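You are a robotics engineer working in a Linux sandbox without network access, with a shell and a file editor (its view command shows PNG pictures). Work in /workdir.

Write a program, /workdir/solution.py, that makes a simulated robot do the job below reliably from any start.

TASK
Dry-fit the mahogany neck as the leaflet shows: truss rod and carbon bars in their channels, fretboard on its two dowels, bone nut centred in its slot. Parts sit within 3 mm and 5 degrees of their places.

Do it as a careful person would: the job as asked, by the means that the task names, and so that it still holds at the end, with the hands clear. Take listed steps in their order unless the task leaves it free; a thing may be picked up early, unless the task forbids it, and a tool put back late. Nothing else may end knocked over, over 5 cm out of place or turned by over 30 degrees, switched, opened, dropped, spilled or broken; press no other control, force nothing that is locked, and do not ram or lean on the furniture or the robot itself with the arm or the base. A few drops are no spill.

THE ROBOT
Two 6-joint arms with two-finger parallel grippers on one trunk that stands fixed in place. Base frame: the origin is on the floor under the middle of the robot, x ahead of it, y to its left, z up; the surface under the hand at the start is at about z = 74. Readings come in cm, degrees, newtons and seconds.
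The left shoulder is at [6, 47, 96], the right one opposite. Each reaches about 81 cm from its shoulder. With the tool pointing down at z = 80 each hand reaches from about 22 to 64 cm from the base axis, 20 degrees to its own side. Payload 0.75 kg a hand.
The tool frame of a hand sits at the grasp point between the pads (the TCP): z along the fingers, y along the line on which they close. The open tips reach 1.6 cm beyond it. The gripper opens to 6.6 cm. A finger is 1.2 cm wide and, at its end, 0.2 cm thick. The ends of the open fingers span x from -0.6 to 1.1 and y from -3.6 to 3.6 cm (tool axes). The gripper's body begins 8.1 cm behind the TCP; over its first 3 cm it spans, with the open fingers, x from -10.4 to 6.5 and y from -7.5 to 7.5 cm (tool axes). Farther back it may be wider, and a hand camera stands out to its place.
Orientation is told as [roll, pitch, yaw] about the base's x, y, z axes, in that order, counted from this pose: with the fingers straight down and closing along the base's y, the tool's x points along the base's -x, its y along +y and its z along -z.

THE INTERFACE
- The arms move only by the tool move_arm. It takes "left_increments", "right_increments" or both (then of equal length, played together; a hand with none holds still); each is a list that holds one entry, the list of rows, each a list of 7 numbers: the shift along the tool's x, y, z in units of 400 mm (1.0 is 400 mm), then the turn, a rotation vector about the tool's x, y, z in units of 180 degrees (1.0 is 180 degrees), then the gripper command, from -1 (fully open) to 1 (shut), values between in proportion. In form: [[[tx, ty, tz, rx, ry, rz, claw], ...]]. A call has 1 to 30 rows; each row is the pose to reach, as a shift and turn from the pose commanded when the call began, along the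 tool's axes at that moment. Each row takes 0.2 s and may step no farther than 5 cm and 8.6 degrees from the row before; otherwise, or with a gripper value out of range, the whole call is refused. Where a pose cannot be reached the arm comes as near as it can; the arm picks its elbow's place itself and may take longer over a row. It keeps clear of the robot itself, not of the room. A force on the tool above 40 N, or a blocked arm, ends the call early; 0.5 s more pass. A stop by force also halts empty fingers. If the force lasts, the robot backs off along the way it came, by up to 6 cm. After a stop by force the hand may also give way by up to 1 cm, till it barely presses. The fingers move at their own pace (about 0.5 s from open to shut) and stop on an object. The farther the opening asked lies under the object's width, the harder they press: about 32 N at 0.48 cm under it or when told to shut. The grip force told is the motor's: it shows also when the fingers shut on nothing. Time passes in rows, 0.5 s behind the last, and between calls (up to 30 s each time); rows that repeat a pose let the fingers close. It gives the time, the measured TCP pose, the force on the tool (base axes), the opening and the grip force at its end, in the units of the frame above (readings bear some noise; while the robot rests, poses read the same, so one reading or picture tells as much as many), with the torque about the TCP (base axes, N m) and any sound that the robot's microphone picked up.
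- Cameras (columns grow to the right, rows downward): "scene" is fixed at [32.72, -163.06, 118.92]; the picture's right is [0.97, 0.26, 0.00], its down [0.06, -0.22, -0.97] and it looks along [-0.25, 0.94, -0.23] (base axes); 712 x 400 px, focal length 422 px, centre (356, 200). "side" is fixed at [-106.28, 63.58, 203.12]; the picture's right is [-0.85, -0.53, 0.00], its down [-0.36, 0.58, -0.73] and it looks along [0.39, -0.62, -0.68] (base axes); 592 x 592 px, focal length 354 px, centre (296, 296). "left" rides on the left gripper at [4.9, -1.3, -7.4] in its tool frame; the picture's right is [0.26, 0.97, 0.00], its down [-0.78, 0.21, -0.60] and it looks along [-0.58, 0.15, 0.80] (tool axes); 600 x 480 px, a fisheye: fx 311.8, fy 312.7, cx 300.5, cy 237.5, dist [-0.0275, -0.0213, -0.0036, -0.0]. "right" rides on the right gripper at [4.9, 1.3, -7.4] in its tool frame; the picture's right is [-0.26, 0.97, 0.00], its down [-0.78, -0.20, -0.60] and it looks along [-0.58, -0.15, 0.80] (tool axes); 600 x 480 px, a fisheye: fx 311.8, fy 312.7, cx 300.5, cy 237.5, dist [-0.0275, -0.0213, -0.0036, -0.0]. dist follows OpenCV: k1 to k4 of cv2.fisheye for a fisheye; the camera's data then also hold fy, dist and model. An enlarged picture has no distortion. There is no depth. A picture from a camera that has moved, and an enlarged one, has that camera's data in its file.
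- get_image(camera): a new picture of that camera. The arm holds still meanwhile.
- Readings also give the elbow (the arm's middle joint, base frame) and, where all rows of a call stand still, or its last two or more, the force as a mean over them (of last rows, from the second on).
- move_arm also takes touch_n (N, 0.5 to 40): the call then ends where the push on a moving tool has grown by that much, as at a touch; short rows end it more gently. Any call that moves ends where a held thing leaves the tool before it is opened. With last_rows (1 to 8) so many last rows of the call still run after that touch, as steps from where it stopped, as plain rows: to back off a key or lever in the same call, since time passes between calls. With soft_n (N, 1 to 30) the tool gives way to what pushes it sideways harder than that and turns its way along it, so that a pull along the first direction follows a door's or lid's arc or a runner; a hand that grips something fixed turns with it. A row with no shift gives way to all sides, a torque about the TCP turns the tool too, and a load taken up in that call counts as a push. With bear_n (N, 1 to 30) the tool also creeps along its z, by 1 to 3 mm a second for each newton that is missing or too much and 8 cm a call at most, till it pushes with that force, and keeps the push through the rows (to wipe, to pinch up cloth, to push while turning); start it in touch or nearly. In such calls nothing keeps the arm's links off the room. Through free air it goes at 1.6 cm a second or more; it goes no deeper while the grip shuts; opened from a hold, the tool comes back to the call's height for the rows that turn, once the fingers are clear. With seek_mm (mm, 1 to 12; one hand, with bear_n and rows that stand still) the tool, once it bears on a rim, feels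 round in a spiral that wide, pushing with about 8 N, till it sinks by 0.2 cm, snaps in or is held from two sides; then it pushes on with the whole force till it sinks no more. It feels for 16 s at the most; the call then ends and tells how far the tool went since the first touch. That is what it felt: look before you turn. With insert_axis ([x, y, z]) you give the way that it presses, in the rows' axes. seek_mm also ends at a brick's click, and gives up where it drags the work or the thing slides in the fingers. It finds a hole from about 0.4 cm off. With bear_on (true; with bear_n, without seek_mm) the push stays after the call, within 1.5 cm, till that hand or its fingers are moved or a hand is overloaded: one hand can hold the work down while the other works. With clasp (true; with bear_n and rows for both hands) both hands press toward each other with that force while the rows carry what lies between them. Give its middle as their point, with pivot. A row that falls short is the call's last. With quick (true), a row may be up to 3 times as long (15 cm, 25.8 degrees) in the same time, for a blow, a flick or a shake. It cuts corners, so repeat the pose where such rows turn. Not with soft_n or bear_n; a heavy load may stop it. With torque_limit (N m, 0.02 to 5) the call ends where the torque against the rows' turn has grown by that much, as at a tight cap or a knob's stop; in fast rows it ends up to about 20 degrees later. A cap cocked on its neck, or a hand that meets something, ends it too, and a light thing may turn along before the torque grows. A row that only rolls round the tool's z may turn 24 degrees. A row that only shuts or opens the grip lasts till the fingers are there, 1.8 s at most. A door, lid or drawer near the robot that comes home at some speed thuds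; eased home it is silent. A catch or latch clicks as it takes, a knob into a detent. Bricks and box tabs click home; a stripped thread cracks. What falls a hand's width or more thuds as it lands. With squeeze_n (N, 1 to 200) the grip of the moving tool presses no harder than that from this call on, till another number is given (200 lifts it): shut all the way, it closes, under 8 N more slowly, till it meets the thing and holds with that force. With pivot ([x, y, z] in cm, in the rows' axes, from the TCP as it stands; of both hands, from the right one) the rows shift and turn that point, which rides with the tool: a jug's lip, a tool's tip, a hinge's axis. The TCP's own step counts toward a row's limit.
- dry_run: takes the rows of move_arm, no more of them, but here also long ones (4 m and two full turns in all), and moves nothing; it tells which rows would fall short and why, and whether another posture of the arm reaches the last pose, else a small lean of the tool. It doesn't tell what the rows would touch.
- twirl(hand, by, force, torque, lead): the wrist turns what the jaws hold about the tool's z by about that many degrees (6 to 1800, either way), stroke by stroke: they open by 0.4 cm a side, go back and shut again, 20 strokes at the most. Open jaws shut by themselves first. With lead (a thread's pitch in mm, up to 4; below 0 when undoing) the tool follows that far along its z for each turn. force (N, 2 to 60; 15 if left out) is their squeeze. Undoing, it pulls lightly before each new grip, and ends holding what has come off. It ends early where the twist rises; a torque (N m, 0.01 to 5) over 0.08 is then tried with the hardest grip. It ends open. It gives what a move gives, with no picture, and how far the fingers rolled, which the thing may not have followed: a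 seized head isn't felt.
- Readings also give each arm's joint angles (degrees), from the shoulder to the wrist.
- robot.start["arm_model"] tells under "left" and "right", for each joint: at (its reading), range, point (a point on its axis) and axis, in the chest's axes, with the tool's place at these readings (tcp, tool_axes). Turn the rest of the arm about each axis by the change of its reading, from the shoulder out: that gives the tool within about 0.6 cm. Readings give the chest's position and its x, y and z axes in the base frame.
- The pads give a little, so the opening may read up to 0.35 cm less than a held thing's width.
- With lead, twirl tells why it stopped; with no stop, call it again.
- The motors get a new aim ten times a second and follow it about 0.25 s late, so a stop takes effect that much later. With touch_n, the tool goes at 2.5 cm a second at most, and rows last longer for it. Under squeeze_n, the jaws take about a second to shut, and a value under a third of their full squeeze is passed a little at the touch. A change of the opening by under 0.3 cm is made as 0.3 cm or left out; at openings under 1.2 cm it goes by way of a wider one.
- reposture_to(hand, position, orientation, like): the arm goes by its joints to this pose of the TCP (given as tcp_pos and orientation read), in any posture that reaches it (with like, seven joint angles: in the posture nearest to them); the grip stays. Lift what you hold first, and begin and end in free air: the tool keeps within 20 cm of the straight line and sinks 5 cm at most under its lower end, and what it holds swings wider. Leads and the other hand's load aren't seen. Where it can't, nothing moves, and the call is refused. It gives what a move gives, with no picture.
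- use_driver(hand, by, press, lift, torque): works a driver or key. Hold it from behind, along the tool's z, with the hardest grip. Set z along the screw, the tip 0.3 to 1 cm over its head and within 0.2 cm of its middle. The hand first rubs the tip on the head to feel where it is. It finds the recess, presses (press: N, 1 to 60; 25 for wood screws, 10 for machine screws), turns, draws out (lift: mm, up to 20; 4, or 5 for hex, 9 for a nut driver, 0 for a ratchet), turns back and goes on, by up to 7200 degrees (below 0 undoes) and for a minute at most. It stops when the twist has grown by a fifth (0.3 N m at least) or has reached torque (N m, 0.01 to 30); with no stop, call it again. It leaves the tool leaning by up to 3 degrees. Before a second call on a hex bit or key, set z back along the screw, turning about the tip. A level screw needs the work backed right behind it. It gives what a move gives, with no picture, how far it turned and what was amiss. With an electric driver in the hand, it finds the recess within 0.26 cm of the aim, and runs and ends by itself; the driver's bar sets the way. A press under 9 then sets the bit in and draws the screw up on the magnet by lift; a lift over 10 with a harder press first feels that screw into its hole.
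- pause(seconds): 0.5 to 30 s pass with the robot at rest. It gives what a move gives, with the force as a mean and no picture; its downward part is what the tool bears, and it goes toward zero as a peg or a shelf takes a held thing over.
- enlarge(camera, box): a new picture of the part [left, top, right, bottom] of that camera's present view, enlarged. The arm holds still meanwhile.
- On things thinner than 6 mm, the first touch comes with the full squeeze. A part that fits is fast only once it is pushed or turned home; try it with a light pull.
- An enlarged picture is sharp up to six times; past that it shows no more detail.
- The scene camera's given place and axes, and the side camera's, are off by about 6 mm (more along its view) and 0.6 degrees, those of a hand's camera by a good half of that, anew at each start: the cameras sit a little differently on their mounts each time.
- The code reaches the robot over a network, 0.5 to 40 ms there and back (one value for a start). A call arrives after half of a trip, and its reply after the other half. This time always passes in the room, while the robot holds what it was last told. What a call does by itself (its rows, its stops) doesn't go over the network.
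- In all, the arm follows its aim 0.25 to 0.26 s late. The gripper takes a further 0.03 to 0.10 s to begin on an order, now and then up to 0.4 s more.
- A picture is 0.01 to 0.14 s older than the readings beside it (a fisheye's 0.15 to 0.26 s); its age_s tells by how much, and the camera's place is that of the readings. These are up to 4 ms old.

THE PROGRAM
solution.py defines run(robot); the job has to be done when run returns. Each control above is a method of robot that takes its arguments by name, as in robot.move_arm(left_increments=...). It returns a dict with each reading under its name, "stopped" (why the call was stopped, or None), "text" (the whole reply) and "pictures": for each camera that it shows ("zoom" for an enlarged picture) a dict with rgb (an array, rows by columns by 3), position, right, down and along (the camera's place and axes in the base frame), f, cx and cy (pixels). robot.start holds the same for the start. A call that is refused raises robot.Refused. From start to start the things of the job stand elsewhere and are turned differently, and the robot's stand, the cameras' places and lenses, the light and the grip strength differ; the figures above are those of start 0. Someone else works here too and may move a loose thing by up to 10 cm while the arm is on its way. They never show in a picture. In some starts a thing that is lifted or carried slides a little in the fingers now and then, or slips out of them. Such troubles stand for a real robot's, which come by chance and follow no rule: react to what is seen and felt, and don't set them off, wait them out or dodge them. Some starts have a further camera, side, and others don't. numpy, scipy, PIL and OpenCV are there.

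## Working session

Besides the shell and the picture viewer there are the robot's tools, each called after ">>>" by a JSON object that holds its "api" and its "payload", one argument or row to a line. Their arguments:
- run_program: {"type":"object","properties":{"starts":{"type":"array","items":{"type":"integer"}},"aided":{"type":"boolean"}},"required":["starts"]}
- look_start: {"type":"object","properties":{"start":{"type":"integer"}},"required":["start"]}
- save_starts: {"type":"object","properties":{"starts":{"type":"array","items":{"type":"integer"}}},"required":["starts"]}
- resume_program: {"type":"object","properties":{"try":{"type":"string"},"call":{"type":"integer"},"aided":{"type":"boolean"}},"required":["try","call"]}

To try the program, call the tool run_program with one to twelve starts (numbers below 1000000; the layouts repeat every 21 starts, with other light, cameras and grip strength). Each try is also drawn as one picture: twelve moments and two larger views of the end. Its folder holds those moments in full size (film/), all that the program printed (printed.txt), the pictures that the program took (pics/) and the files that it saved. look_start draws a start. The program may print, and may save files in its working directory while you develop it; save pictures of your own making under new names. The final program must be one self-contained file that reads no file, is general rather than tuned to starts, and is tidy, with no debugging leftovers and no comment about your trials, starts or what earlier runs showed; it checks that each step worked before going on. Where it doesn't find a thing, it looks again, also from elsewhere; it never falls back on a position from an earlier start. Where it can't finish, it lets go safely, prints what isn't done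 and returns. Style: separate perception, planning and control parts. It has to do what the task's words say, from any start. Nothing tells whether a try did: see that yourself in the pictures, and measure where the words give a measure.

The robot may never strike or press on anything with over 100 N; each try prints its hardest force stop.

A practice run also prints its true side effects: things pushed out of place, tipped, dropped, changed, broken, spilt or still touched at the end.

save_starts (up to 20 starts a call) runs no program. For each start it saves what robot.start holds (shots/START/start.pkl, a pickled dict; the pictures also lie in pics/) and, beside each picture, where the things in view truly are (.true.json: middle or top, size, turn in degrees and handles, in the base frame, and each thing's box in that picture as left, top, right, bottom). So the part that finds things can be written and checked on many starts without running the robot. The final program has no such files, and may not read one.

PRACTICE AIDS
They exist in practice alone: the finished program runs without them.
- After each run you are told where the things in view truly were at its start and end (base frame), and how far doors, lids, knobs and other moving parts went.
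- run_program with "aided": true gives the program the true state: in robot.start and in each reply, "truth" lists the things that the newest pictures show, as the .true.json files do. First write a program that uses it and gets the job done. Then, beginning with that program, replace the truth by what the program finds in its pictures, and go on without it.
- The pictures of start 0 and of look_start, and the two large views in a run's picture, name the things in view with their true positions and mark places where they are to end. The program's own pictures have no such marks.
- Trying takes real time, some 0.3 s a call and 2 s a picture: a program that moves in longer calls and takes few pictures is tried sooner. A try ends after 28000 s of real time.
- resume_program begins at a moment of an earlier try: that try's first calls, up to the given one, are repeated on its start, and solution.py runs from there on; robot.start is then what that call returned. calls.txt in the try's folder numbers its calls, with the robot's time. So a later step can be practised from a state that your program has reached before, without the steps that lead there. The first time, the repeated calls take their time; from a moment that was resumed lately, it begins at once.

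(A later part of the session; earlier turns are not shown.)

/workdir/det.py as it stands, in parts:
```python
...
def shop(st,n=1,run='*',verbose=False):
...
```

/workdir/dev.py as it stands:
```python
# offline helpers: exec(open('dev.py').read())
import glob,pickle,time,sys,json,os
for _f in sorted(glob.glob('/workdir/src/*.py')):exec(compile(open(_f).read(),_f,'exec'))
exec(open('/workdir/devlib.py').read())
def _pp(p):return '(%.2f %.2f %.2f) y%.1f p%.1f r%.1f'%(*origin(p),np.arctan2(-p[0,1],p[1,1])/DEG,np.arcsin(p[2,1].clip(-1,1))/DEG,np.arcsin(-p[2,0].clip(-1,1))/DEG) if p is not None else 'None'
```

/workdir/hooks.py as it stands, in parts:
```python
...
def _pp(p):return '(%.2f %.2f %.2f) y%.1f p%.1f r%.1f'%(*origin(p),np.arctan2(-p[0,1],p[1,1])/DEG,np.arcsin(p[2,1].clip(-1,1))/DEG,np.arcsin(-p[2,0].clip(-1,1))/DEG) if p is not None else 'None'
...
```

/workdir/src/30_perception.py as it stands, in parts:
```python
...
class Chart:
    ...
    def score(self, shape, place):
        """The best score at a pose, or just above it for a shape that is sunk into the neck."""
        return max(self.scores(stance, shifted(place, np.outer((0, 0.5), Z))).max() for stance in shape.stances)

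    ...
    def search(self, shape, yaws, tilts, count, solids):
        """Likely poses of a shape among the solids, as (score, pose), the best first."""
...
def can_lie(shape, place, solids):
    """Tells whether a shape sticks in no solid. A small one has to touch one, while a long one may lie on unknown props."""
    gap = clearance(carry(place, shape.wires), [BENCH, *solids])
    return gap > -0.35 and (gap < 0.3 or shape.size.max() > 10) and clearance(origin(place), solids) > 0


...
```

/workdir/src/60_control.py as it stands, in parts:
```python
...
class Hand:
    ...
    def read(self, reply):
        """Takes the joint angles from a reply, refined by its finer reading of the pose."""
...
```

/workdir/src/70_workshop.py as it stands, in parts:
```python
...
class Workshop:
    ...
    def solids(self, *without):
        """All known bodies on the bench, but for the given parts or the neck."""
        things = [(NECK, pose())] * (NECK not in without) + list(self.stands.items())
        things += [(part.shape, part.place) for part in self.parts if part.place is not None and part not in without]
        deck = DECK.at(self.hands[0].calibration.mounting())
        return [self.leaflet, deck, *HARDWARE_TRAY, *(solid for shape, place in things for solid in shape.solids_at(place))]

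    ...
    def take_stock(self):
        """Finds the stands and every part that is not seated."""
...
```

```bash
cd /workdir; cat src/80_job.py; cat exp/drag.py; ps aux | grep det.py | head -3
```

```text
# ======================================================================================================
# The job: takes each part to its seat, and checks every step
# ======================================================================================================
class Fitter(Workshop):
    """Fits the parts in the leaflet's order."""
    PATIENCE = 12

    def pick(self, part, transfer):
        """Takes a part and lifts it clear."""
        hand, grasp, kind = transfer.hand, transfer.grasp, part.kind
        part.place, part.width, part.trials = transfer.start, grasp["width"], 0
        up = way_out(part.place @ grasp["tool"])
        self.go(hand, shifted(part.place @ grasp["tool"], 3.5 * up))
        hand.busy = True
        hand.grip(roomy_width(part.place @ grasp["tool"], part.width, self.solids(part)))
        marks = point(grasp["tool"], TIP) + np.outer((0, 0.2, -0.2), kind.shape.axis * kind.shape.size)
        slack = [(0.06, 0.06, 0.04), (0.1, 0.2, 0.1), (0.1, 0.2, 0.1)]
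        self.measure(hand, part, marks, slack, kind.doubt, origin(part.place), to_grip=True)
        tool = part.place @ grasp["tool"]
        if finger_room(tool, part.width, self.solids(part)) < -0.1:
            raise Trouble(f"there is no room to grip the {kind.name}")
        tips = np.array([(x, side * hand.opening / 2, TIP_Z) for x in TIP_X for side in (-1, 1)])
        above = 0.9 + part.width * abs(tool[2, 1])
        hand.glide(shifted(tool, above * up))
        hand.settle(tips, carry(tool, tips) + above * up, np.full(tips.shape, 0.1), up)
        hand.nudge(np.outer(np.linspace(0, -above, 5)[1:], up))
        hand.settle(tips, carry(tool, tips), np.tile((0.08, 0.08, 0.05), (4, 1)), up, first=0)
        slip = twist_between(inverse(grasp["tool"]), inverse(hand.tool) @ part.place, TIP) * (1, 0, 1, 0, 1, 0)
        hand.grip(0)
        hand.held, part.hold, part.home = part, twisted(inverse(grasp["tool"]), slip, TIP), part.place
        self.note("gripped", hand, part)
        self.check_grip(hand)
        hand.rise(2.5, up)
        self.check_grip(hand)

    def check_grip(self, hand):
        part = hand.held
        if not part or hand.opening < max(0.6 * part.width - 0.1, part.width - 1):
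            hand.held = None
            raise Trouble(f"the {hand.side} hand has lost its part")

    def measure_held(self, hand, marks):
        self.check_grip(hand)
        part, turned = hand.held, np.kron(np.eye(2), hand.tool[:3, :3])
        part.place = hand.tool @ part.hold
        doubt = turned @ np.diag(part.kind.looseness ** 2) @ turned.T
        self.measure(hand, part, marks, part.kind.slack, doubt, point(hand.tool, TIP))

    def release(self, hand):
        part, hand.held = hand.held, None
        part.place = hand.tool @ part.hold
        hand.grip(open_width(part.width))
        hand.rise(3.5, way_out(hand.tool))

    def marks(self, hand, kind, goal):
        """A kind's marks; of a long one, the first is at the end that the other hand sees best."""
        marks = np.array(kind.marks, float)
        if kind.long and point(goal, marks[0])[1] * self.end_of(hand) > point(goal, marks[1])[1] * self.end_of(hand):
            marks[:2] = marks[1::-1]
        return marks

    def offsets(self, part, goal, marks):
        offsets = carry(part.place, marks) - carry(goal, marks)
        self.note("offsets", part, offsets)
        return offsets

    def hover(self, hand, place, marks, height, scale):
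        """Settles the held part so far above a place."""
        part = hand.held
        hand.settle(carry(part.hold, marks), carry(place, marks) + height * Z, scale * np.array(part.kind.slack))

    def line_up(self, hand, place, marks):
        """Brings the held part close above a place, till the pictures agree that it is there."""
        part = hand.held
        height = 0.35 if part.kind.long else 0.7
        for _ in range(3):
            hand.glide(shifted(place, (height + 0.35) * Z) @ inverse(part.hold))
            self.hover(hand, place, marks, height, 3)
            expected = part.hold
            self.measure_held(hand, marks)
            if norm(carry(part.hold, marks) - carry(expected, marks)).max() < (0.45 if part.kind.long else 0.25):
                return

    def set_down(self, hand, place):
        """Lays the held part on a free place."""
        part = hand.held
        marks = self.marks(hand, part.kind, place)
        self.go(hand, shifted(place, 2 * Z) @ inverse(part.hold))
        with suppress(Trouble):
            self.measure_held(hand, marks)
        self.check_grip(hand)
        hand.glide(shifted(place, 0.9 * Z) @ inverse(part.hold))
        self.hover(hand, place, marks, 0.5, 3)
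        hand.nudge(np.outer(np.arange(1, 8) * 0.1, -Z))
        self.release(hand)

    def room_to_sink(self, hand, goal):
        """How far the held part can go down to its goal before the fingers touch something."""
        part = hand.held
        grip = point(inverse(part.hold), TIP)
        drop = max(0, point(part.place, grip)[2] - point(goal, grip)[2])
        return drop - min(drop, release_height(shifted(hand.tool, -drop * Z), part.width, self.solids(part), drop))

    def rock_in(self, hand, goal, marks, onward):
        """Rocks a rod or bar down if it has found its groove; tells whether it will drop into place when it is let go."""
        part, kind = hand.held, hand.held.kind
        self.measure_held(hand, marks)
        offsets = self.offsets(part, goal, marks)
        for _ in range(2 if offsets[0, 2] < kind.seat - 0.15 and abs(offsets[0] @ kind.across) < 0.25 else 0):
            slide = onward * (0.22 - offsets[0] @ onward)
            depth = self.room_to_sink(hand, goal) + 0.25
            hand.nudge(np.vstack([np.linspace(0, slide, 5)[1:], slide + wiggle(kind.across, depth)]))
            self.measure_held(hand, marks)
            offsets = self.offsets(part, goal, marks)
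            if np.all(offsets[:, 2] < (kind.seat / 2, kind.seat + 0.75)) and abs(offsets[:, :2]).max() < 0.25:
                return True
        return False

    def push_in(self, hand, goal, marks):
        """Pushes a small part down from above its seat, and tells whether it is well in. For a dowel, that is felt."""
        part, kind = hand.held, hand.held.kind
        part.place = hand.tool @ part.hold
        foot = point(part.place, (0, 0, marks[0, 2]))
        above = origin(part.place)[2] - origin(goal)[2] - kind.seat
        inside = hand.sink(foot, self.room_to_sink(hand, goal), kind.across, kind.firmness, above + 0.2) - above
        self.note("inside", round(inside, 2))
        if kind is DOWEL_KIND:
            return inside > 0.45
        for _ in range(3 if inside > 0.04 else 0):
            self.measure_held(hand, marks)
            offsets = self.offsets(part, goal, marks)
            if offsets[:2, 2].mean() > kind.seat - 0.08 or abs(offsets[:2, 1]).max() > 0.15:
                return False
            if abs(offsets[0, 0]) < 0.12:
                return True
            hand.slide(-offsets[0, 0] * X)
        return False

    def thread_on(self, hand, goal, marks):
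        """Steers the fretboard down once one of its holes is on a dowel; tells whether both have got there."""
        part, kind = hand.held, hand.held.kind
        for last in (False, False, False, True):
            self.measure_held(hand, marks)
            offsets = self.offsets(part, goal, marks)[:2]
            threaded = (offsets[:, 2] < kind.seat - 0.15) & (norm(offsets[:, :2]) < 0.25)
            if threaded.all() and offsets[:, 2].max() < kind.seat / 2:
                return True
            if last or not threaded.any():
                return False
            slide = -X * offsets[~threaded, 0].sum() / 2
            depth = self.room_to_sink(hand, goal) + 0.1
            hand.nudge(np.vstack([np.linspace(0, slide, 3)[1:], slide + wiggle(kind.across, depth)]))

    def seat(self, hand, goal):
        """Offers the held part to its seat, one end first if it is long, till it is so far in that it can be let go."""
        part = hand.held
        kind, marks = part.kind, self.marks(hand, part.kind, goal)
        lead = point(goal, marks[0])
        along = unit(lead - point(goal, marks[1]))
        onward = Y if kind is ROD_KIND else along
        entry = twisted(goal, np.r_[kind.seat * Z - kind.backoff * onward, np.cross(Z, along) * kind.lean * DEG], lead)
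        self.go(hand, shifted(entry, 1.5 * Z) @ inverse(part.hold))
        self.measure_held(hand, marks)
        for attempt in range(7):
            self.line_up(hand, entry, marks)
            if kind.long:
                aside, shifts = feeling(kind.across, attempt)
                self.hover(hand, shifted(entry, aside), marks, 0.15, 1)
                self.offsets(Part(kind, hand.tool @ part.hold), entry, marks)
                hand.nudge(shifts)
                done = self.thread_on(hand, goal, marks) if kind is BOARD_KIND else self.rock_in(hand, goal, marks, onward)
            else:
                self.hover(hand, shifted(entry, scatter(kind.across, attempt)), marks, 0.2, 1)
                self.offsets(Part(kind, hand.tool @ part.hold), entry, marks)
                done = self.push_in(hand, goal, marks)
            if done:
                return self.release(hand)
            hand.nudge(wiggle(kind.across, -1.0, 0.15)[1::2])
            hand.rise(kind.seat)
        raise Trouble(f"the {kind.name} does not go in")

    def poise(self, spot, solids):
        """Brings shut fingertips just above a spot; returns the hand, and its pose when they touch the spot."""
        hand, tool = plan_press(self.hands, spot, solids)
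        self.go(hand, shifted(tool, 3 * Z))
        hand.grip(0)
        self.look(hand)
        tips = np.array([(x, 0, TIP_Z) for x in TIP_X])
        hand.glide(shifted(tool, Z))
        hand.settle(tips, carry(tool, tips) + 0.25 * Z, np.tile((0.06, 0.06, 0.12), (2, 1)))
        return hand, tool

    def press(self, part, mark, depth, slide):
        """Presses a part down above one of its marks by some depth, and slides it."""
        spot = point(part.place, (*(0.9 * mark[:2]), 0)) + Z * part.shape.size[2] / 2
        hand, tool = self.poise(spot, self.solids(part))
        touch = point(hand.tool @ inverse(tool), spot)
        hand.sink(touch, touch[2] - spot[2] + depth + 0.05, part.kind.across, part.kind.firmness)
        if slide.any():
            hand.nudge([-0.15 * Z, -0.3 * Z])
            hand.slide(slide)
        hand.rise(3.5)
        hand.grip(2)
        return hand

    def confirm(self, hand, part, goal):
        """Looks whether a part that was let go sits at its goal; presses it home if it stands proud or has slid."""
        kind, along = part.kind, goal[:3, 1] * (part.kind is not DOWEL_KIND)
        for extra in (0, 0.1, 0.2, 0.3, None):
            marks, last, part.place = self.marks(hand, kind, goal), part.place, goal
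            hand.busy = True
            self.measure(hand, part, marks, kind.slack, kind.doubt, origin(goal), [last])
            hand.busy = False
            offsets = self.offsets(part, goal, marks)
            heights, slid = offsets[:, 2], offsets.mean(axis=0) @ along
            if heights.min() < -0.3 or abs(offsets - slid * along)[:, :2].max() > 0.45 or abs(slid) > 1.5:
                break
            if heights.max() < 0.18 and abs(offsets[:, :2]).max() < kind.tolerance:
                part.goal = goal
                return
            if extra is not None:
                slide = -slid * along * (abs(slid) > 0.15)
                hand = self.press(part, marks[heights[:2].argmax()], max(0, heights[:2].max()) + extra, slide)
        raise Trouble(f"the {kind.name} is not seated")

    def stand_by(self, part):
        """Brings the hand that is nearer to a part to where it sees it."""
        hand = self.nearer_hand(origin(part.place))
        self.view_from(hand, origin(part.place), np.array([-10, 0, 20]))
        return hand

    def free_goals(self, kind):
        taken = [origin(part.goal) for part in self.parts if part.kind is kind and part.goal is not None]
        return [goal for goal in kind.goals if all(norm(origin(goal) - spot) > 0.5 for spot in taken)]

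    def plan(self, part, start, goal, seat=None, limit=25.0):
        seat = part.kind.seat if seat is None else seat
        return plan_transfer(self.hands, part.kind, start, goal, self.solids(part), seat, limit)

    def relay(self, part, goals, limit):
        """Moves a part to a place from which a goal costs less than the limit; tells whether there was one."""
        for place in itertools.islice(resting_places(part, self.stands.get(ROD_REST), self.solids(part)), 40):
            if any(self.plan(part, place, goal, limit=limit).hand for goal in goals):
                transfer = self.plan(part, part.place, place, seat=0)
                if transfer.hand:
                    self.note("plan", part, transfer)
                    self.pick(part, transfer)
                    self.set_down(transfer.hand, transfer.goal)
                    part.place, transfer.hand.busy = place, False
                    return True
        return False

    def advance(self, kind):
        """Seats one part of a kind, or makes that easier: by clearing it of small parts, or by a relay."""
        self.note("state")
        loose = [part for part in self.parts if part.goal is None and part.place is not None]
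        goals = self.free_goals(kind)
        for part, goal in itertools.product((part for part in loose if part.kind is kind), goals):
            goal = part.nearest(goal)
            if part.engages(goal):
                part.trials += 1
                return self.confirm(self.stand_by(part), part, goal)
        options = [(self.plan(part, part.place, goal), part) for part in loose if part.kind is kind for goal in goals]
        if not options:
            raise Trouble(f"the {kind.name} was not found")
        transfer, part = min(options, key=lambda option: option[0].cost)
        for small in (small for small in loose if kind.long and not small.kind.long):
            if clearance(carry(small.place, small.shape.wires), part.shape.solids_at(part.place)) < 0.3:
                if self.relay(small, small.kind.goals, 25):
                    return
        if transfer.cost > 4 and self.relay(part, goals, min(25, transfer.cost - 1.5)):
            return
        self.note("plan", part, transfer)
        if not transfer.hand:
            raise Trouble(f"the {kind.name} is out of reach")
        self.pick(part, transfer)
        self.seat(transfer.hand, transfer.goal)
        self.confirm(transfer.hand, part, transfer.goal)

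    def put_back(self, hand):
        """Frees a hand: its part goes back to where it was, or else to any free place."""
        part = hand.held
        solids = self.solids(part)
        places = (easiest_pose(hand, place, solids)
                  for place in (part.home, *resting_places(part, self.stands.get(ROD_REST), solids)))
        with suppress(Trouble):
            hand.rest()
            self.check_grip(hand)
            for place in itertools.islice((place for place in places if place is not None), 5):
                with suppress(Trouble):
                    hand.rise(1.5)
                    return self.set_down(hand, place)
                self.check_grip(hand)
            hand.push(12, 8)
            self.release(hand)

    def let_go(self):
        """Puts down what the hands hold, and takes them away."""
        for hand in self.hands:
            if hand.held:
                self.put_back(hand)
            hand.held, hand.busy = None, False
        for hand in self.hands:
            with suppress(Trouble):
                self.park(hand)

    def work(self):
        """Does the job, and takes stock anew after each setback; returns the kinds that are left undone."""
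        for _ in range(self.PATIENCE):
            try:
                self.take_stock()
                for kind in KINDS:
                    while self.free_goals(kind):
                        self.advance(kind)
                break
            except Trouble as trouble:
                print(f"Setback: {trouble}.")
            finally:
                self.let_go()
        return [kind for kind in KINDS if self.free_goals(kind)]


def run(robot):
    undone = Fitter(robot).work()
    print("Not fitted: " + ", ".join(kind.name for kind in undone) + "." if undone else "All parts are seated.")
ST=int(os.getcwd().split('start')[-1]);_run_full=_run
def _tr(F,h):
    if not NECK0:return
    r=F.hands[0].robot._r.get_image(camera=h.side)['truth'];r=r['things'] if isinstance(r,dict) else r
    n=NECK0[0];c=np.array(n['centre'])
    print('\n TRUE',*['%s %s y%d t%d'%(e['name'][-9:],_l(e['centre']-c*(1,1,0),1),e['yaw']-n['yaw'],e['tilt']) for e in r if e['name'] in('dotted fretboard','fretboard rest','dowel block')])
def _run(robot):
    if ST%21 not in(4,7,6,11):return _run_full(robot)
    F=Fitter(robot);F.take_stock();b=[p for p in F.parts if p.kind is BOARD_KIND][0]
    for force in(4,9):
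        if ST%21==11:
            spot=point(F.stands[BLOCK],Z);sh=-X*1.0;sol=[s for s in F.solids()]
        else:
            spot=point(b.place,(0.5,0 if ST%21!=6 else -10,.3));sh=-X*1.3 if ST%21!=6 else -3*Y;sol=F.solids(b)
        h,tool=F.poise(spot,sol);print('\nq',(h.q/DEG).round(),'z',tool[:3,2]);_tr(F,h)
        h.drag(point(h.tool@inverse(tool),spot),sh,force);print('\n force',h.robot.pause(seconds=.5)[h.side+'_ft_force']);h.rise(3.5);h.grip(6.6);_tr(F,h)
        if ST%21==11:F.stands[BLOCK]=shifted(F.stands[BLOCK],sh);continue
        old=b.place;h.busy=True
        try:F.measure(h,b,np.array(BOARD_KIND.marks),BOARD_KIND.slack,spread((1,1,.1),(.3,1,2)),origin(old),[shifted(old,sh*k) for k in(.5,1)])
        except Trouble as t:print(t)
        h.busy=False
    F.let_go()
agent     8702  0.0  0.0   4320  2668 ?        S    17:49   0:00 grep det.py
```

```bash
cd /workdir; sed -n 175,359p src/30_perception.py; cat det.py; cat /tmp/d1.txt /tmp/d2.txt | cut -c1-140 | tail -n +7
```

```text
            pull = slopes.T @ (weights * misses) + prior @ np.r_[twist_between(guess, place, pivot), errors.ravel()]
            step = -np.linalg.solve(information, pull)
            place, errors = twisted(place, step[:6], pivot), errors + step[6:].reshape(-1, 7)
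    close = matches.found & (abs(matches.misses(place) + by_error @ errors.ravel()) < 3 * noise)
    return Fit(place, np.linalg.inv(np.linalg.inv(information)[:6, :6]) - prior[:6, :6], close.mean(), len(close),
               close[cross].sum() / max(cross.sum(), 1), cross.sum())


def narrowing(reach):
    """Search widths that shrink from the given one."""
    return [*np.geomspace(reach, 0.06, int(np.log(reach / 0.06) / 0.5) + 2), 0.06]


def plane_grid(xs, ys, z, cell):
    x, y = np.meshgrid(np.arange(*xs, cell), np.arange(*ys, cell), indexing="ij")
    return np.stack([x, y, np.full_like(x, z)], axis=-1)


def search_neck(view, guess, shift, yaws, pitches, cell):
    """Correlates the neck's edges with a picture laid flat; returns the neck's pose as that view has it."""
    eye, camera = point(inverse(guess), view.eye), view.place
    view.place = inverse(guess) @ camera
    edges = NECK.edges[NECK.edges["spacing"] >= cell]
    facing = dot(edges["faces"], (edges["point"] - eye)[:, None]) < 0
    edges = edges[(facing[:, 0] != facing[:, 1]) & ~NECK.solids[1].hides(eye, edges["point"], -0.04)]
    flat = eye + (edges["point"] - eye) * ((NECK_TOP - eye[2]) / (edges["point"][:, 2:] - eye[2]))
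    low, high = flat.min(axis=0)[:2] - cell, flat.max(axis=0)[:2] + cell
    template = np.zeros((*np.ceil((high - low) / cell).astype(int), 2), np.float32)
    np.add.at(template, tuple(np.round((flat[:, :2] - low) / cell).astype(int).T),
              unit(edges["inward"][:, :2]) * (1, 3) * np.sign(edges["contrast"][:, :1]))
    grid = plane_grid((low[0] - shift, high[0] + shift), (low[1] - shift, high[1] + shift), NECK_TOP, cell)
    clear = finger_free(view).astype(np.float32)
    start, best = view.place, (-np.inf, None)
    for yaw, pitch in itertools.product(yaws, pitches):
        view.place = twisted(start, (0, 0, 0, pitch * DEG, 0, yaw * DEG), eye)
        pixels = view.pixels(grid).astype(np.float32)
        light = cv2.GaussianBlur(log_colour(view.colours(pixels)) @ np.float32(LIGHT), (0, 0), 1.2)
        slope = np.stack(np.gradient(light), axis=-1)
        slope *= (cv2.remap(clear, pixels, None, cv2.INTER_NEAREST) / (norm(slope) + 0.03))[..., None]
        _, score, _, corner = cv2.minMaxLoc(cv2.matchTemplate(slope, template, cv2.TM_CCORR))
        if score > best[0]:
            best = score, shifted(view.place, (shift - corner[1] * cell, shift - corner[0] * cell, 0))
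    view.place = camera
    return camera @ inverse(best[1])


def finger_free(view):
    """A mask of the picture that is 0 on the hand's own fingers and at the dark rim of the lens."""
    dark = (cv2.GaussianBlur(view.picture["rgb"], (0, 0), 1.5).max(axis=2) < 80).astype(np.uint8)
    disc = cv2.getStructuringElement(cv2.MORPH_ELLIPSE, (19, 19))
    large = cv2.dilate(cv2.morphologyEx(dark, cv2.MORPH_OPEN, disc), disc) & dark
    return 1 - cv2.dilate(large, np.ones((9, 9), np.uint8))


def ramp(values, low, high):
    return np.clip((values - low) / (high - low), 0, 1)


def on_bench(points, margin):
    return (points[..., 0] > BENCH_X[0] + margin) & (points[..., 1] < BENCH_Y[1] - margin)


def colour_classes(view):
    """How black, azure, white and brown each pixel is, judged against the bench's wood; None if that is not seen.

    Black is what is much darker than its near surroundings, which holds in shade and in glare alike.
    """
    bench = plane_grid((BENCH_X[0] + 1, 16), (BENCH_Y[0] + 1, BENCH_Y[1] - 1), 0, 0.7).reshape(-1, 3)
    bench = bench[view.shows(bench)]
    if len(bench) < 60:
        return None
    wood = np.median(log_colour(view.colours(view.pixels(bench)[None]))[0], axis=0)
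    colour = log_colour(cv2.GaussianBlur(view.picture["rgb"].astype(np.float32), (0, 0), 0.7)) - np.float32(wood)
    light, cool = colour[..., 0], colour[..., 2] - colour[..., 0]
    dip = cv2.morphologyEx(light, cv2.MORPH_BLACKHAT, np.ones((int(0.03 * view.focal) * 2 + 1,) * 2))
    neutral = ramp(cool, 0.95, 0.75)
    return np.stack([ramp(dip, 0.3, 0.65) * ramp(cool, -0.1, 0.08) * neutral, ramp(cool, 0.7, 1.0),
                     ramp(cool, 0.1, 0.24) * ramp(light, -0.6, -0.4) * neutral, ramp(cool, -0.06, -0.18)], axis=-1)


class Chart:
    """The space just above the bench in cells, each with the share of views that see a colour there."""
    CELL, LEVEL = 0.2, 0.4
    LOW, HIGH = np.array([-25, -40, 0.2]), np.array([27, 38, 5.1])

    def __init__(self, views, sticks=()):
        """The sticks, given by their two ends, are left out of every picture."""
        coarse = plane_grid(*np.transpose([self.LOW[:2] + 0.5, self.HIGH[:2]]), 0, 1.0)
        self.levels = np.arange(self.LOW[2], self.HIGH[2], self.LEVEL)
        size = (5 * coarse.shape[1], 5 * coarse.shape[0])
        sums = np.zeros((len(self.levels), *size[::-1], 4), np.float32)
        self.cover = np.zeros(sums.shape[:-1], np.float32)
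        for view in views:
            classes, clear = colour_classes(view), finger_free(view).astype(np.float32)
            for spot in (spot for ends in sticks for spot in np.linspace(*ends, 90)):
                if unit(spot - view.eye) @ view.place[:3, 2] > 0.5:
                    radius = 0.62 * view.focal / ((spot - view.eye) @ view.place[:3, 2]) + 1.5
                    cv2.circle(clear, view.pixels(spot).round().astype(int).tolist(), int(radius), 0, -1)
            for level, z in enumerate(self.levels if classes is not None else ()):
                points = coarse + z * Z
                weight = ramp(norm(points - view.eye) ** 2 / view.focal / (view.eye[2] - z), 0.26, 0.12)
                weight *= on_bench(view.eye + (points - view.eye) * view.eye[2] / (view.eye[2] - z), 0.4)
                weight[weight > 0] *= view.shows(points[weight > 0])
                pixels = cv2.resize(view.pixels(points).astype(np.float32), size)
                weight = cv2.resize(weight.astype(np.float32), size) * cv2.remap(clear, pixels, None, cv2.INTER_NEAREST)
                sums[level] += cv2.remap(classes.astype(np.float32), pixels, None, cv2.INTER_LINEAR) * weight[..., None]
                self.cover[level] += weight
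        self.shares = sums / (self.cover[..., None] + 0.6)

    def scores(self, stance, places):
        """How well the colours bear out a shape in one of its stances, at each of many poses."""
        attitude, marks = stance
        cells = (carry(places, marks[:, :3] @ attitude) - self.LOW) / (self.CELL, self.CELL, self.LEVEL) - (0.5, 0.5, 0)
        index = [cells[..., 2].clip(0), cells[..., 0], cells[..., 1], np.broadcast_to(marks[:, 3], cells.shape[:-1])]
        return map_coordinates(self.shares, index, order=1) @ marks[:, 4]

    def score(self, shape, place):
        """The best score at a pose, or just above it for a shape that is sunk into the neck."""
        return max(self.scores(stance, shifted(place, np.outer((0, 0.5), Z))).max() for stance in shape.stances)

    def peaks(self, flat, marks, yaws, count):
        """The best (x, y, yaw) for probes on a flattened chart."""
        best, best_yaw = np.full(flat.shape[:2], -1.0), np.zeros(flat.shape[:2])
        for yaw in yaws:
            cells = np.round((marks[:, :3] @ turn(yaw, Z).T)[:, :2] / self.CELL).astype(int)
            half, score = abs(cells).max(axis=0), 0
            for colour in np.unique(marks[:, 3]):
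                kernel, chosen = np.zeros(2 * half + 1, np.float32), marks[:, 3] == colour
                np.add.at(kernel, tuple((cells[chosen] + half).T), marks[chosen, 4])
                score = score + cv2.filter2D(flat[..., int(colour)], -1, kernel, borderType=cv2.BORDER_CONSTANT)
            best_yaw[score > best] = yaw
            best = np.maximum(best, score)
        cells = np.argwhere(best == maximum_filter(best, 7))
        cells = cells[np.argsort(-best[tuple(cells.T)])[:count]]
        return [(*(self.LOW[:2] + (cell + 0.5) * self.CELL), best_yaw[tuple(cell)]) for cell in cells]

    def search(self, shape, yaws, tilts, count, solids):
        """Likely poses of a shape among the solids, as (score, pose), the best first."""
        found = []
        for attitude, marks in shape.stances:
            heights = marks[marks[:, 4] > 0, 2] - (shape.corners @ attitude.T)[:, 2].min()
            layers = uniform_filter1d(self.shares, 1 + round(np.ptp(heights) / self.LEVEL), axis=0)
            flats = layers.max(axis=0), layers[abs(self.levels - heights.mean() - 0.1).argmin()]
            for x, y, yaw in (peak for flat in flats for peak in self.peaks(flat, marks, yaws * DEG, count)):
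                turned = turn(yaw, Z) @ turn(np.array(tilts) * DEG, X) @ attitude
                lowest = carry(pose(rotation=turned), shape.corners)[..., 2].min(axis=-1)
                lifts = np.arange(0, NECK_TOP + 0.7, 0.1)[:, None] - lowest
                places = pose((x, y, 0) + lifts[..., None] * Z, turned).reshape(-1, 4, 4)
                scores = self.scores((attitude, marks), places)
                possible = (i for i in np.argsort(-scores)[:30] if can_lie(shape, places[i], solids))
                found += [(scores[i], places[i]) for i in itertools.islice(possible, 1)]
        found.sort(key=lambda entry: -entry[0])
        corners = [carry(place, shape.corners) for _, place in found]
        return [entry for i, entry in enumerate(found) if all(norm(corners[i] - better).max() > 0.35 for better in corners[:i])]

    def erase(self, solid):
        """Forgets the colours under and around a solid."""
        cells = plane_grid(*np.transpose([self.LOW[:2] + self.CELL / 2, self.HIGH[:2]]), self.LOW[2], self.CELL)
        self.shares[:, solid.distance(cells) < 1] = 0

    def leaflet(self):
        """The leaflet as an obstacle, from the large white patch behind the neck; None if there is none."""
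        white = (self.shares[0, ..., WHITE] > 0.45).astype(np.uint8)
        white[:int((8 - self.LOW[0]) / self.CELL)] = 0
        count, labels, boxes, _ = cv2.connectedComponentsWithStats(cv2.morphologyEx(white, cv2.MORPH_OPEN, np.ones((7, 7))))
        if count < 2 or boxes[1:, cv2.CC_STAT_WIDTH].max() * self.CELL < 15:
            return None
        patch = labels == 1 + boxes[1:, cv2.CC_STAT_WIDTH].argmax()
        columns = np.flatnonzero(patch.any(axis=0))
        xs, ys = (self.LOW[:2] + np.column_stack([patch.argmax(axis=0)[columns], columns]) * self.CELL).T
        slope, offset = siegelslopes(xs, ys)
        return leaflet_solid(np.array([(offset + slope * y, y, 0) for y in ys[[0, -1]]]))


def can_lie(shape, place, solids):
    """Tells whether a shape sticks in no solid. A small one has to touch one, while a long one may lie on unknown props."""
    gap = clearance(carry(place, shape.wires), [BENCH, *solids])
    return gap > -0.35 and (gap < 0.3 or shape.size.max() > 10) and clearance(origin(place), solids) > 0


def near_views(views, shape, place, count=12):
    """The views that show a shape most sharply."""
    points = carry(place, shape.wires[::max(1, len(shape.wires) // 40)])
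    worth = [view.shows(points).mean() * view.focal / norm(view.eye - origin(place)) for view in views]
    return [views[i] for i in np.argsort(worth)[::-1][:count] if worth[i] > 0]
# offline detection test: python3 det.py START.. [v]
exec(open('/workdir/dev.py').read())
cv2.setNumThreads(1)
LAYS=json.load(open('/workdir/exp/layouts.json'))
def load_surv(st,n=1,run='*'):
    S=pickle.load(open(sorted(glob.glob(f'/workdir/runs/{run}_start{st}/dbg/survey{n}.pkl'))[-1],'rb'));V=[]
    for e in S['views']:
        v=View(e['picture']);vars(v).update(e);v.fingers=[Solid(c) for c in e['fingers']];v.screens=[_solid(*s) for s in e['screens']];V.append(v)
    return S,V
class _C:
    def __init__(s,m):s.m=m
    def mounting(s):return s.m
class _H:pass
def shop(st,n=1,run='*',verbose=False):
    S,V=load_surv(st,n,run);W=object.__new__(Fitter);W.hands=[]
    for m in S['mounting']:h=_H();h.calibration=_C(m);W.hands.append(h)
    W.parts=[Part(k) for k in KINDS for _ in k.goals];W.leaflet=leaflet_solid(np.array([(15,-35,0),(15,35,0)]));W.stands={};W.surveys=1
    for p,(a,b) in zip(W.parts,S['parts']):p.place,p.goal=a,b
    W.survey=lambda:V;W.insp=[];L=LAYS[str(st%21)]
    def miss(kind,place):return min(norm(origin(np.array(t))-origin(place)) for t in L[kind.name])
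    def inspect(kind,place):
        ok=miss(kind,place)<.8;W.insp.append(kind.name[0]+'+-'[not ok]);return Fit(place,np.eye(6),float(ok),100,float(ok),10)
    W.off=lambda k,p:' %.1f'%miss(k,p) if miss(k,p)<.35 else str(min((origin(p)-origin(np.array(t)) for t in L[k.name]),key=norm).round(1))
    W.inspect=inspect;W.miss=miss
    def note(kind,*a):
        if verbose and kind=='candidate':print('  cand',a[0].name,'%.2f q%.2f/%d'%(a[1],a[2].quality,a[2].count),_pp(a[2].place),'miss %.2f'%miss(a[0],a[2].place))
    W.note=note
    return W,V,L
if __name__=='__main__' and sys.argv[0].endswith('det.py'):
    for st in map(int,filter(str.isdigit,sys.argv[1:])):
        t=time.time();W,V,L=shop(st,verbose='v' in sys.argv);W.take_stock()
        print(st,'L%d'%(st%21),' '.join(p.kind.name[:3]+(' NONE' if p.place is None else W.off(p.kind,p.place)) for p in W.parts),'|',' '.join(n[0]+n[-2]+(' %.1f,%.1f'%tuple(origin(W.stands[s])-origin(np.array(L[n])))[:2] if s in W.stands else ' NONE') for s,n in((BLOCK,'block'),(ROD_REST,'rod rest'),(BOARD_REST,'board rest'))),''.join(W.insp),'%.0fs'%(time.time()-t),flush=True)
53 L11 tru 0.1 car 0.0 car 0.1 dow 0.1 dow 0.1 fre 0.1 nut 0.1 | bc -0.1,0.0 rs 0.1,0.1 bs -0.0,0.1 n+d+d+ 50s
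54 L12 tru 0.1 car NONE car NONE dow 0.1 dow NONE fre 0.1 nut 0.1 | bc -0.1,0.1 rs -0.1,0.0 bs 0.0,0.1 n+d+d-d-d- 78s
55 L13 tru 0.1 car 0.0 car 0.0 dow 0.1 dow 0.1 fre 0.1 nut 0.1 | bc -0.1,0.1 rs -0.0,0.0 bs 0.0,0.0 n+d+d+ 71s
56 L14 tru 0.1 car 0.1 car NONE dow 0.1 dow 0.1 fre 0.1 nut 0.1 | bc -0.0,0.1 rs -0.0,-0.0 bs -0.0,0.1 n+d+d+ 42s
57 L15 tru 0.1 car 0.0 car 0.1 dow 0.1 dow 0.1 fre 0.1 nut 0.0 | bc -0.1,0.1 rs 0.1,-0.0 bs -0.0,0.1 n+d+d+ 55s
58 L16 tru 0.1 car 0.1 car NONE dow 0.1 dow 0.1 fre 0.1 nut 0.2 | bc -0.1,0.1 rs -0.1,0.1 bs -0.0,0.1 n+d+d+ 55s
```

```bash
cd /workdir; export OPENBLAS_NUM_THREADS=1; pkill -f det.py; cat /tmp/d1.txt /tmp/d2.txt | cut -c1-140 | grep -E "^(48|49|5[0-2]|59|6)"; (timeout 300 python3 det.py 54 v > /tmp/a.txt &  timeout 300 python3 det.py 56 v > /tmp/b.txt; wait); cat /tmp/a.txt /tmp/b.txt | cut -c1-150; sed -n 1,145p src/25_parts.py
```

```text
59 L17 tru 0.1 car NONE car NONE dow NONE dow NONE fre 0.0 nut 0.1 | bc -0.0,0.1 rs 0.0,-0.0 bs 0.0,-0.0 n+d-d-d-d-d-d- 49s
  cand fretboard 1.87 q0.91/2813 (11.33 -8.63 1.60) y-2.9 p-0.0 r1.2 miss 0.13
  cand truss rod 2.04 q0.97/769 (-9.87 -7.10 1.91) y-4.0 p0.0 r0.4 miss 0.09
  cand carbon bar 1.03 q0.47/776 (-17.78 0.34 1.67) y-3.9 p-0.0 r0.0 miss 6.85
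  cand carbon bar 1.03 q0.47/776 (-17.78 0.34 1.67) y-3.9 p-0.0 r0.0 miss 6.85
  cand nut 1.58 q0.73/307 (-20.35 -3.54 0.68) y116.4 p-0.2 r6.8 miss 0.10
  cand dowel 1.53 q0.86/202 (-9.64 18.57 0.92) y79.8 p-0.4 r-0.5 miss 0.08
  cand dowel 1.06 q0.50/260 (-17.92 -1.76 1.74) y108.9 p88.4 r1.5 miss 6.38
  cand dowel 1.00 q0.50/238 (-15.11 -22.05 1.71) y11.5 p89.3 r0.2 miss 20.86
  cand dowel 0.99 q0.46/231 (-17.24 8.23 1.73) y51.3 p89.2 r0.6 miss 11.28
54 L12 tru 0.1 car NONE car NONE dow 0.1 dow NONE fre 0.1 nut 0.1 | bc -0.1,0.1 rs -0.1,0.0 bs 0.0,0.1 n+d+d-d-d- 52s
  cand fretboard 1.68 q0.93/2333 (13.39 -10.30 1.65) y8.4 p0.1 r0.9 miss 0.11
  cand truss rod 1.99 q0.97/757 (-11.91 -7.74 1.89) y1.1 p0.1 r0.1 miss 0.07
  cand carbon bar 1.79 q0.98/795 (-16.12 -7.84 1.67) y1.1 p0.1 r-0.1 miss 0.05
  cand nut 1.66 q0.76/268 (-21.45 2.46 1.54) y168.7 p-25.8 r-4.0 miss 0.08
  cand dowel 1.49 q0.85/190 (-18.87 17.98 0.84) y76.9 p-0.2 r0.1 miss 0.12
  cand dowel 1.37 q0.78/106 (-13.34 32.73 0.85) y-0.4 p-0.2 r-0.3 miss 0.14
56 L14 tru 0.1 car 0.1 car NONE dow 0.1 dow 0.1 fre 0.1 nut 0.1 | bc -0.0,0.1 rs -0.0,-0.0 bs -0.0,0.1 n+d+d+ 50s
# ======================================================================================================
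# The parts: where each belongs, how it can lie, and how it can be gripped
# ======================================================================================================
POINTING_DOWN = np.array([[0, 1, 0], [1, 0, 0], [0, 0, -1.0]])
GRASP = np.dtype([("tool", float, (4, 4)), ("width", float), ("cost", float)])


def signed(*values):
    return (0, *values, *np.negative(values))


def pinches(shape, headings, depth, pitches, offsets=(0,), rolls=(0,), skews=(0,), corner=1.0, cost=0.0, lever=1.0):
    """Grasps from above, in the part's frame.

    The pads close along x turned by the heading. A point of the tips' edge, from their middle (corner 0)
    to their lower corner (1), lies so deep under the part's top and so far along y from its centre.
    """
    table = np.array(list(itertools.product(headings, pitches, rolls, skews, offsets)), float)
    heading, pitch, roll, skew = table[:, :4].T * DEG
    rotation = turn(heading, Z) @ POINTING_DOWN @ turn(roll, X) @ turn(skew, Z) @ turn(pitch, Y)
    centres, solid = table[:, 4:] * Y, shape.solids[0]
    slopes = rotation[..., 1] * (1, 1, 0) @ solid.planes[:, :3].T
    width = 2 * (-solid.heights(centres) / np.maximum(slopes, 1e-6)).min(axis=1)
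    edge = TIP - np.outer(np.clip(rotation[:, 2, 0] * 4, -1, 1), X) * corner * np.ptp(TIP_X) / 2
    height = shape.size[2] / 2 - depth - width / 2 * abs(np.sin(roll))
    grasps = np.zeros(len(table), GRASP)
    grasps["tool"] = pose(centres + np.outer(height, Z) - dot(rotation, edge[:, None]), rotation)
    grasps["width"] = width + 1.2 * abs(np.sin(skew))
    grasps["cost"] = cost + pitch ** 2 + (roll / 0.14) ** 2 + (skew / 0.25) ** 2 + (table[:, 4] / lever) ** 2
    return grasps[grasps["width"] < FULL_OPENING - 0.35]


@dataclass(eq=False)
class Kind:
    """A kind of part.

    It sinks by `seat` into its goal, and gets in if its marks are within their slack. It is offered leaning by
    `lean` degrees and short of its stop by `backoff`. It is rocked `across` its groove, or in circles if it has none.
    It is pushed with up to `firmness` newtons, and counts as seated within its tolerance.
    """
    name: str
    shape: Shape
    goals: list
    seat: float
    marks: list
    slack: list
    grasps: np.ndarray
    symmetries: np.ndarray
    yaws: np.ndarray
    tilts: np.ndarray
    lean: float = 0.0
    backoff: float = 0.0
    across: tuple = (1, 0, 0)
    firmness: float = 16.0
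    tolerance: float = 0.3

    @property
    def long(self):
        return bool(self.shape.size.max() > 10)

    @property
    def doubt(self):
        """How far off a guess of its pose may be."""
        return spread(0.3, 1.0 if self.long else 5.0)

    @property
    def looseness(self):
        """How far off a guess of its pose in the fingers may be, in the tool's axes."""
        return spread((0.3, 0.08, 0.3), (2, 4, 2)) if self.long else spread((0.15, 0.04, 0.15), (1, 10, 1))

    @property
    def slips(self):
        """Twists in the tool frame by which it may have slid between the pads, the smallest first."""
        steps = (signed(0.7, 1.4), signed(1.5, 3, 5, 8)) if self.long else (signed(0.5), signed(12, 25, 40))
        twists = [np.array([along, 0, 0, 0, pitch * DEG, 0]) for along, pitch in itertools.product(*steps)]
        return sorted(twists, key=lambda twist: abs(twist[0]) + abs(twist[4]) * self.shape.size.max() / 2)[1:]


def part_kinds():
    """The parts in the leaflet's order."""
    pitches, alone, slight = signed(10, 20, 30, 38, 45, 50), pose()[None], np.arange(-4, 4.1, 0.5)
    rod = Kind("truss rod", ROD, [pose((0, ROD_CHANNEL_END - 21.4, NECK_TOP - 0.45))], 0.9,
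               [(0, -18.4, -0.45), (0, 21.4, -0.45)], [(0.025, 0.08, 0.08), (0.1, 0.1, 0.25)],
               pinches(ROD, (0, 180), 0.48, pitches, signed(1, 2, 3), signed(4, 8), lever=2.5),
               alone, np.arange(360), slight, lean=2.5, backoff=0.4, tolerance=0.25)
    bar = Kind("carbon bar", BAR, [pose((x, np.mean(BAR_CHANNEL_Y), NECK_TOP - 0.3)) for x in (BAR_CHANNEL_X, -BAR_CHANNEL_X)],
               0.6, [(0, -18, -0.3), (0, 18, -0.3)], [(0.025, 0.08, 0.08), (0.1, 0.1, 0.25)],
               pinches(BAR, (0, 180), 0.34, pitches, signed(2, 4, 6, 8, 10), signed(4, 8), lever=8),
               alone, np.arange(-90, 90), slight, lean=2.5, backoff=0.3)
    rolled = pose(rotation=np.concatenate([turn(np.arange(0, 360, 10) * DEG, Z) @ end for end in (UPRIGHT, UPSIDE_DOWN)]))
    dowel = Kind("dowel", DOWEL, [pose((*hole, NECK_TOP - 0.3)) for hole in DOWEL_HOLES], 1.2,
                 [(0, 0, -0.9), (0, 0, 0.9)], [(0.03, 0.03, 0.12), (0.07, 0.07, 0.12)],
                 np.concatenate([pinches(DOWEL, [0], 0.6, signed(10, 20, 30, 38, 45, 50, 55), corner=0.5),
                                 pinches(DOWEL, [0], 0.35, (-50, -45, -40, 40, 45, 50), corner=-0.4, cost=1.5)]),
                 rolled, np.arange(0, 180, 20), np.zeros(1), across=(0, 0, 0), firmness=32)
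    board = Kind("fretboard", BOARD, [pose((0, BOARD_Y, NECK_TOP + 0.3))], 0.6,
                 [*((x, y - BOARD_Y, -0.3) for x, y in DOWEL_HOLES), (-2.5, 0, -0.3)],
                 [(0.03, 0.03, 0.08), (0.08, 0.08, 0.25), (0.2, 0.2, 0.15)],
                 pinches(BOARD, (0, 180), 0.5, pitches, signed(1, 2, 3), signed(3, 7, 11, 15), signed(6, 12, 18, 24), lever=2),
                 alone, np.arange(360), np.zeros(1), lean=1.3, across=(0, 0, 0))
    turned = pose(rotation=np.array([UPRIGHT, HALF_TURN, UPSIDE_DOWN, HALF_TURN @ UPSIDE_DOWN]))
    nut = Kind("nut", NUT, [pose((0, np.mean(NUT_SLOT), NECK_TOP + 0.3), turn(np.pi / 2, Z))], 0.3,
               [(0, -2.15, -0.6), (0, 2.15, -0.6), (0, 0, 0.6)], [(0.08, 0.035, 0.08)] * 2 + [(0.15, 0.06, 0.1)],
               np.concatenate([pinches(NUT, [0], 0.4, (*pitches, 54, -54), signed(0.8, 1.5), signed(4, 8, 12), lever=2),
                               pinches(NUT, [90], 0.35, pitches, corner=0.6, cost=1.5),
                               pinches(NUT, [90], 0.5, (-45, 45), corner=-0.4, cost=2.5)]),
               turned, np.arange(0, 180, 5), np.arange(-40, 41, 5), across=(0, 1, 0), firmness=4, tolerance=0.2)
    return rod, bar, dowel, board, nut


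KINDS = ROD_KIND, BAR_KIND, DOWEL_KIND, BOARD_KIND, NUT_KIND = part_kinds()


@dataclass(eq=False)
class Part:
    """One part, with its pose as far as known, and its goal once it is seated.

    While it is held: its pose in the tool frame, its width between the pads, and where it was taken from.
    Its trials count how often it was found in its seat after a setback.
    """
    kind: Kind
    place: np.ndarray = None
    goal: np.ndarray = None
    hold: np.ndarray = None
    width: float = None
    home: np.ndarray = None
    trials: int = 0

    @property
    def shape(self):
        return self.kind.shape

    def nearest(self, goal):
        """Of the poses that are equivalent to a goal, the one that is most like its own."""
        goals = goal @ self.kind.symmetries
        return goals[norm(twist_between(self.place, goals, origin(goal))[:, 3:]).argmin()]

    def engages(self, goal):
        """Tells whether it is partly in its seat, and so should be pressed rather than taken out.

        A dowel is never taken out again: when it sticks, the neck comes up with it.
        """
        offsets = carry(self.place, self.kind.marks) - carry(goal, self.kind.marks)
        sunk = offsets[:, 2].min() < self.kind.seat - 0.12 and abs(offsets[:, :2]).max() < 0.45
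        return sunk and (self.trials == 0 or self.kind is DOWEL_KIND)
```

```bash
cd /workdir; export OPENBLAS_NUM_THREADS=1; grep -n "class Shape" -A42 src/20_models.py | head -120; grep -n "^BAR\b\|^BAR =\|^ROD =\|^ROD_REST\|def .*probe\|def stance" -A7 src/20_models.py | head -90
cat > /tmp/t.py <<'E'
import sys;sys.argv=['x']
exec(open('/workdir/det.py').read())
for st in (54,59):
    W,V,L=shop(st)
    W.identify_=W.identify
    def idf(kind,chart,views,earlier):
        if kind is BAR_KIND:
            print('true',[_pp(np.array(t)) for t in L[kind.name]],[round(chart.score(kind.shape,np.array(t)),2) for t in L[kind.name]],[can_lie(kind.shape,np.array(t),W.solids()) for t in L[kind.name]])
            for s,p in chart.search(kind.shape,kind.yaws,kind.tilts,20,W.solids())[:6]:print('%.2f'%s,_pp(p))
            im=(chart.shares[3:6,...,0].max(0)*255).clip(0,255).astype(np.uint8)[:130]
            cv2.imwrite(f'/tmp/c{st}.png',cv2.resize(im,None,fx=2,fy=2));raise StopIteration
        return W.identify_(kind,chart,views,earlier)
    W.identify=idf
    try:W.take_stock()
    except StopIteration:pass
cv2.imwrite('/workdir/v/a.png',np.vstack([cv2.imread(f'/tmp/c{s}.png') for s in (54,59)]))
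E
timeout 400 python3 /tmp/t.py
```

```text
78:class Shape:
79-    """A rigid thing, with its stances: each way in which it can lie, and the probes for it as it lies so.
80-
81-    Its outline may look too wide or too narrow by its fuzz, and is sampled a gap of pixels apart.
82-    """
83-    solids: list
84-    edges: np.ndarray
85-    stances: list = ()
86-    axis: np.ndarray = field(default_factory=lambda: Y)
87-    fuzz: float = 0.04
88-    gap: float = 9.0
89-
90-    @property
91-    def corners(self):
92-        return np.vstack([solid.corners for solid in self.solids])
93-
94-    @property
95-    def size(self):
96-        return np.ptp(self.corners, axis=0)
97-
98-    @cached_property
99-    def wires(self):
100-        return np.vstack([solid.wires(min(0.7, self.size.max() / 8)) for solid in self.solids])
101-
102-    def solids_at(self, place):
103-        return [solid.at(place) for solid in self.solids]
104-
105-
106-NECK_TOP, HEAD_TOP, JIG_TOP, CLAMP_TOP = 3.1, 2.34, 0.89, 2.03
107-HEEL, NUT_SLOT = -32.05, (14.96, 15.59)
108-NECK_OUTLINE = ((2.9, HEEL), (2.15, 16.35))
109-HEAD_OUTLINE = ((2.2, 16.35), (2.34, 17.14), (3.715, 19.88), (3.15, 30.3), (1.5, 32.05))
110-ROD_CHANNEL_END, POCKET_END = 11.02, -28.76
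111-BAR_CHANNEL_X, BAR_CHANNEL_Y = 1.15, (-26.65, 9.52)
112-DOWEL_HOLES = ((1.25, -29.21), (1.25, 13.15))
113-TUNER_HOLES = tuple(itertools.product((-2.01, 2.01), (21.375, 25.2, 29.03)))
114-CLAMPS = (((2.835, 4.275), (-27.08, -23.06)), ((2.28, 3.735), (7.92, 11.93)), ((-4.275, -2.835), (-27.08, -23.06)),
115-          ((-3.735, -2.28), (7.92, 11.93)), ((-2.19, 2.19), (-33.41, HEEL)), ((-1.5, 1.5), (32.07, 33.8)))
116-BENCH_X, BENCH_Y = (-23.5, 40.0), (-39.0, 36.0)
117-
118-
119-def neck_shape():
120-    jig = box((-5, 5), (-34.04, 34.04), (0, JIG_TOP))
64:def probes(colour, weight, xs, ys, zs=(0,)):
65-    """Points at which a colour speaks for a shape (weight above 0) or against it: x, y, z, colour, weight."""
66-    points = np.array(list(itertools.product(xs, ys, zs)), float)
67-    return np.column_stack([points, np.tile((colour, weight / len(points)), (len(points), 1))])
68-
69-
70-def streak(colour, start, end, flank, z=0):
71-    """Probes for a coloured line along y with none of that colour beside it or beyond its ends."""
--
214:BAR = plain_shape(stick(0.5, (-18, 18), 0.6, 0.04), SOOT, streak(BLACK, -18, 18, 0.8))
215-NUT = nut_shape()
216-BARE_NECK = Shape(NECK.solids, NECK.edges[(NECK.edges["point"][:, 2] > CLAMP_TOP) | (abs(NECK.edges["tangent"] @ Y) > 0.7)],
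217-                  fuzz=NECK.fuzz)
218:ROD_REST, BOARD_REST = rest_shape(5.6, (12, 14), 1.6), rest_shape(3.45, (13.2, 14.8), 1.4)
219-
220-BENCH = box((-100, 100), (-100, 100), (-5, 0))
221-HARDWARE_TRAY = [box((-20, 16), (-70, BENCH_Y[0]), (0, 2)), box((-20, 16), (-70, -40.5), (0, 4.5))]
222-
223-
224-def leaflet_solid(ends):
225-    """The standing leaflet, from the two ends of its foot."""
true ['(-18.20 -6.50 1.70) y-4.0 p0.0 r-0.0', '(-14.00 -6.80 1.70) y-4.0 p0.0 r-0.0'] [np.float64(0.88), np.float64(0.8)] [np.True_, np.True_]
0.89 (-18.30 -6.90 1.80) y-4.0 p0.0 r-0.0
0.78 (-14.10 -6.70 1.80) y-4.0 p0.0 r-0.0
0.62 (-17.90 -1.90 1.80) y-3.0 p0.0 r-0.0
0.58 (-17.70 0.70 1.87) y-4.0 p-1.5 r-0.0
0.55 (-13.70 -3.10 1.76) y-4.0 p0.5 r-0.0
0.55 (-14.30 -10.70 1.80) y-5.0 p0.0 r-0.0
true ['(-18.50 -7.90 1.70) y-2.0 p0.0 r-0.0', '(-14.30 -8.00 1.70) y-2.0 p0.0 r-0.0'] [np.float64(0.84), np.float64(0.84)] [np.True_, np.True_]
0.86 (-14.30 -8.10 1.80) y-2.0 p0.0 r-0.0
0.86 (-18.50 -7.90 1.80) y-2.0 p0.0 r-0.0
0.65 (-18.30 -4.90 1.80) y-2.0 p0.0 r-0.0
0.62 (-14.10 -5.50 1.80) y-2.0 p0.0 r-0.0
0.60 (-14.10 -3.10 1.76) y-2.0 p0.5 r-0.0
0.58 (-18.70 -13.10 1.80) y-3.0 p0.0 r-0.0
```

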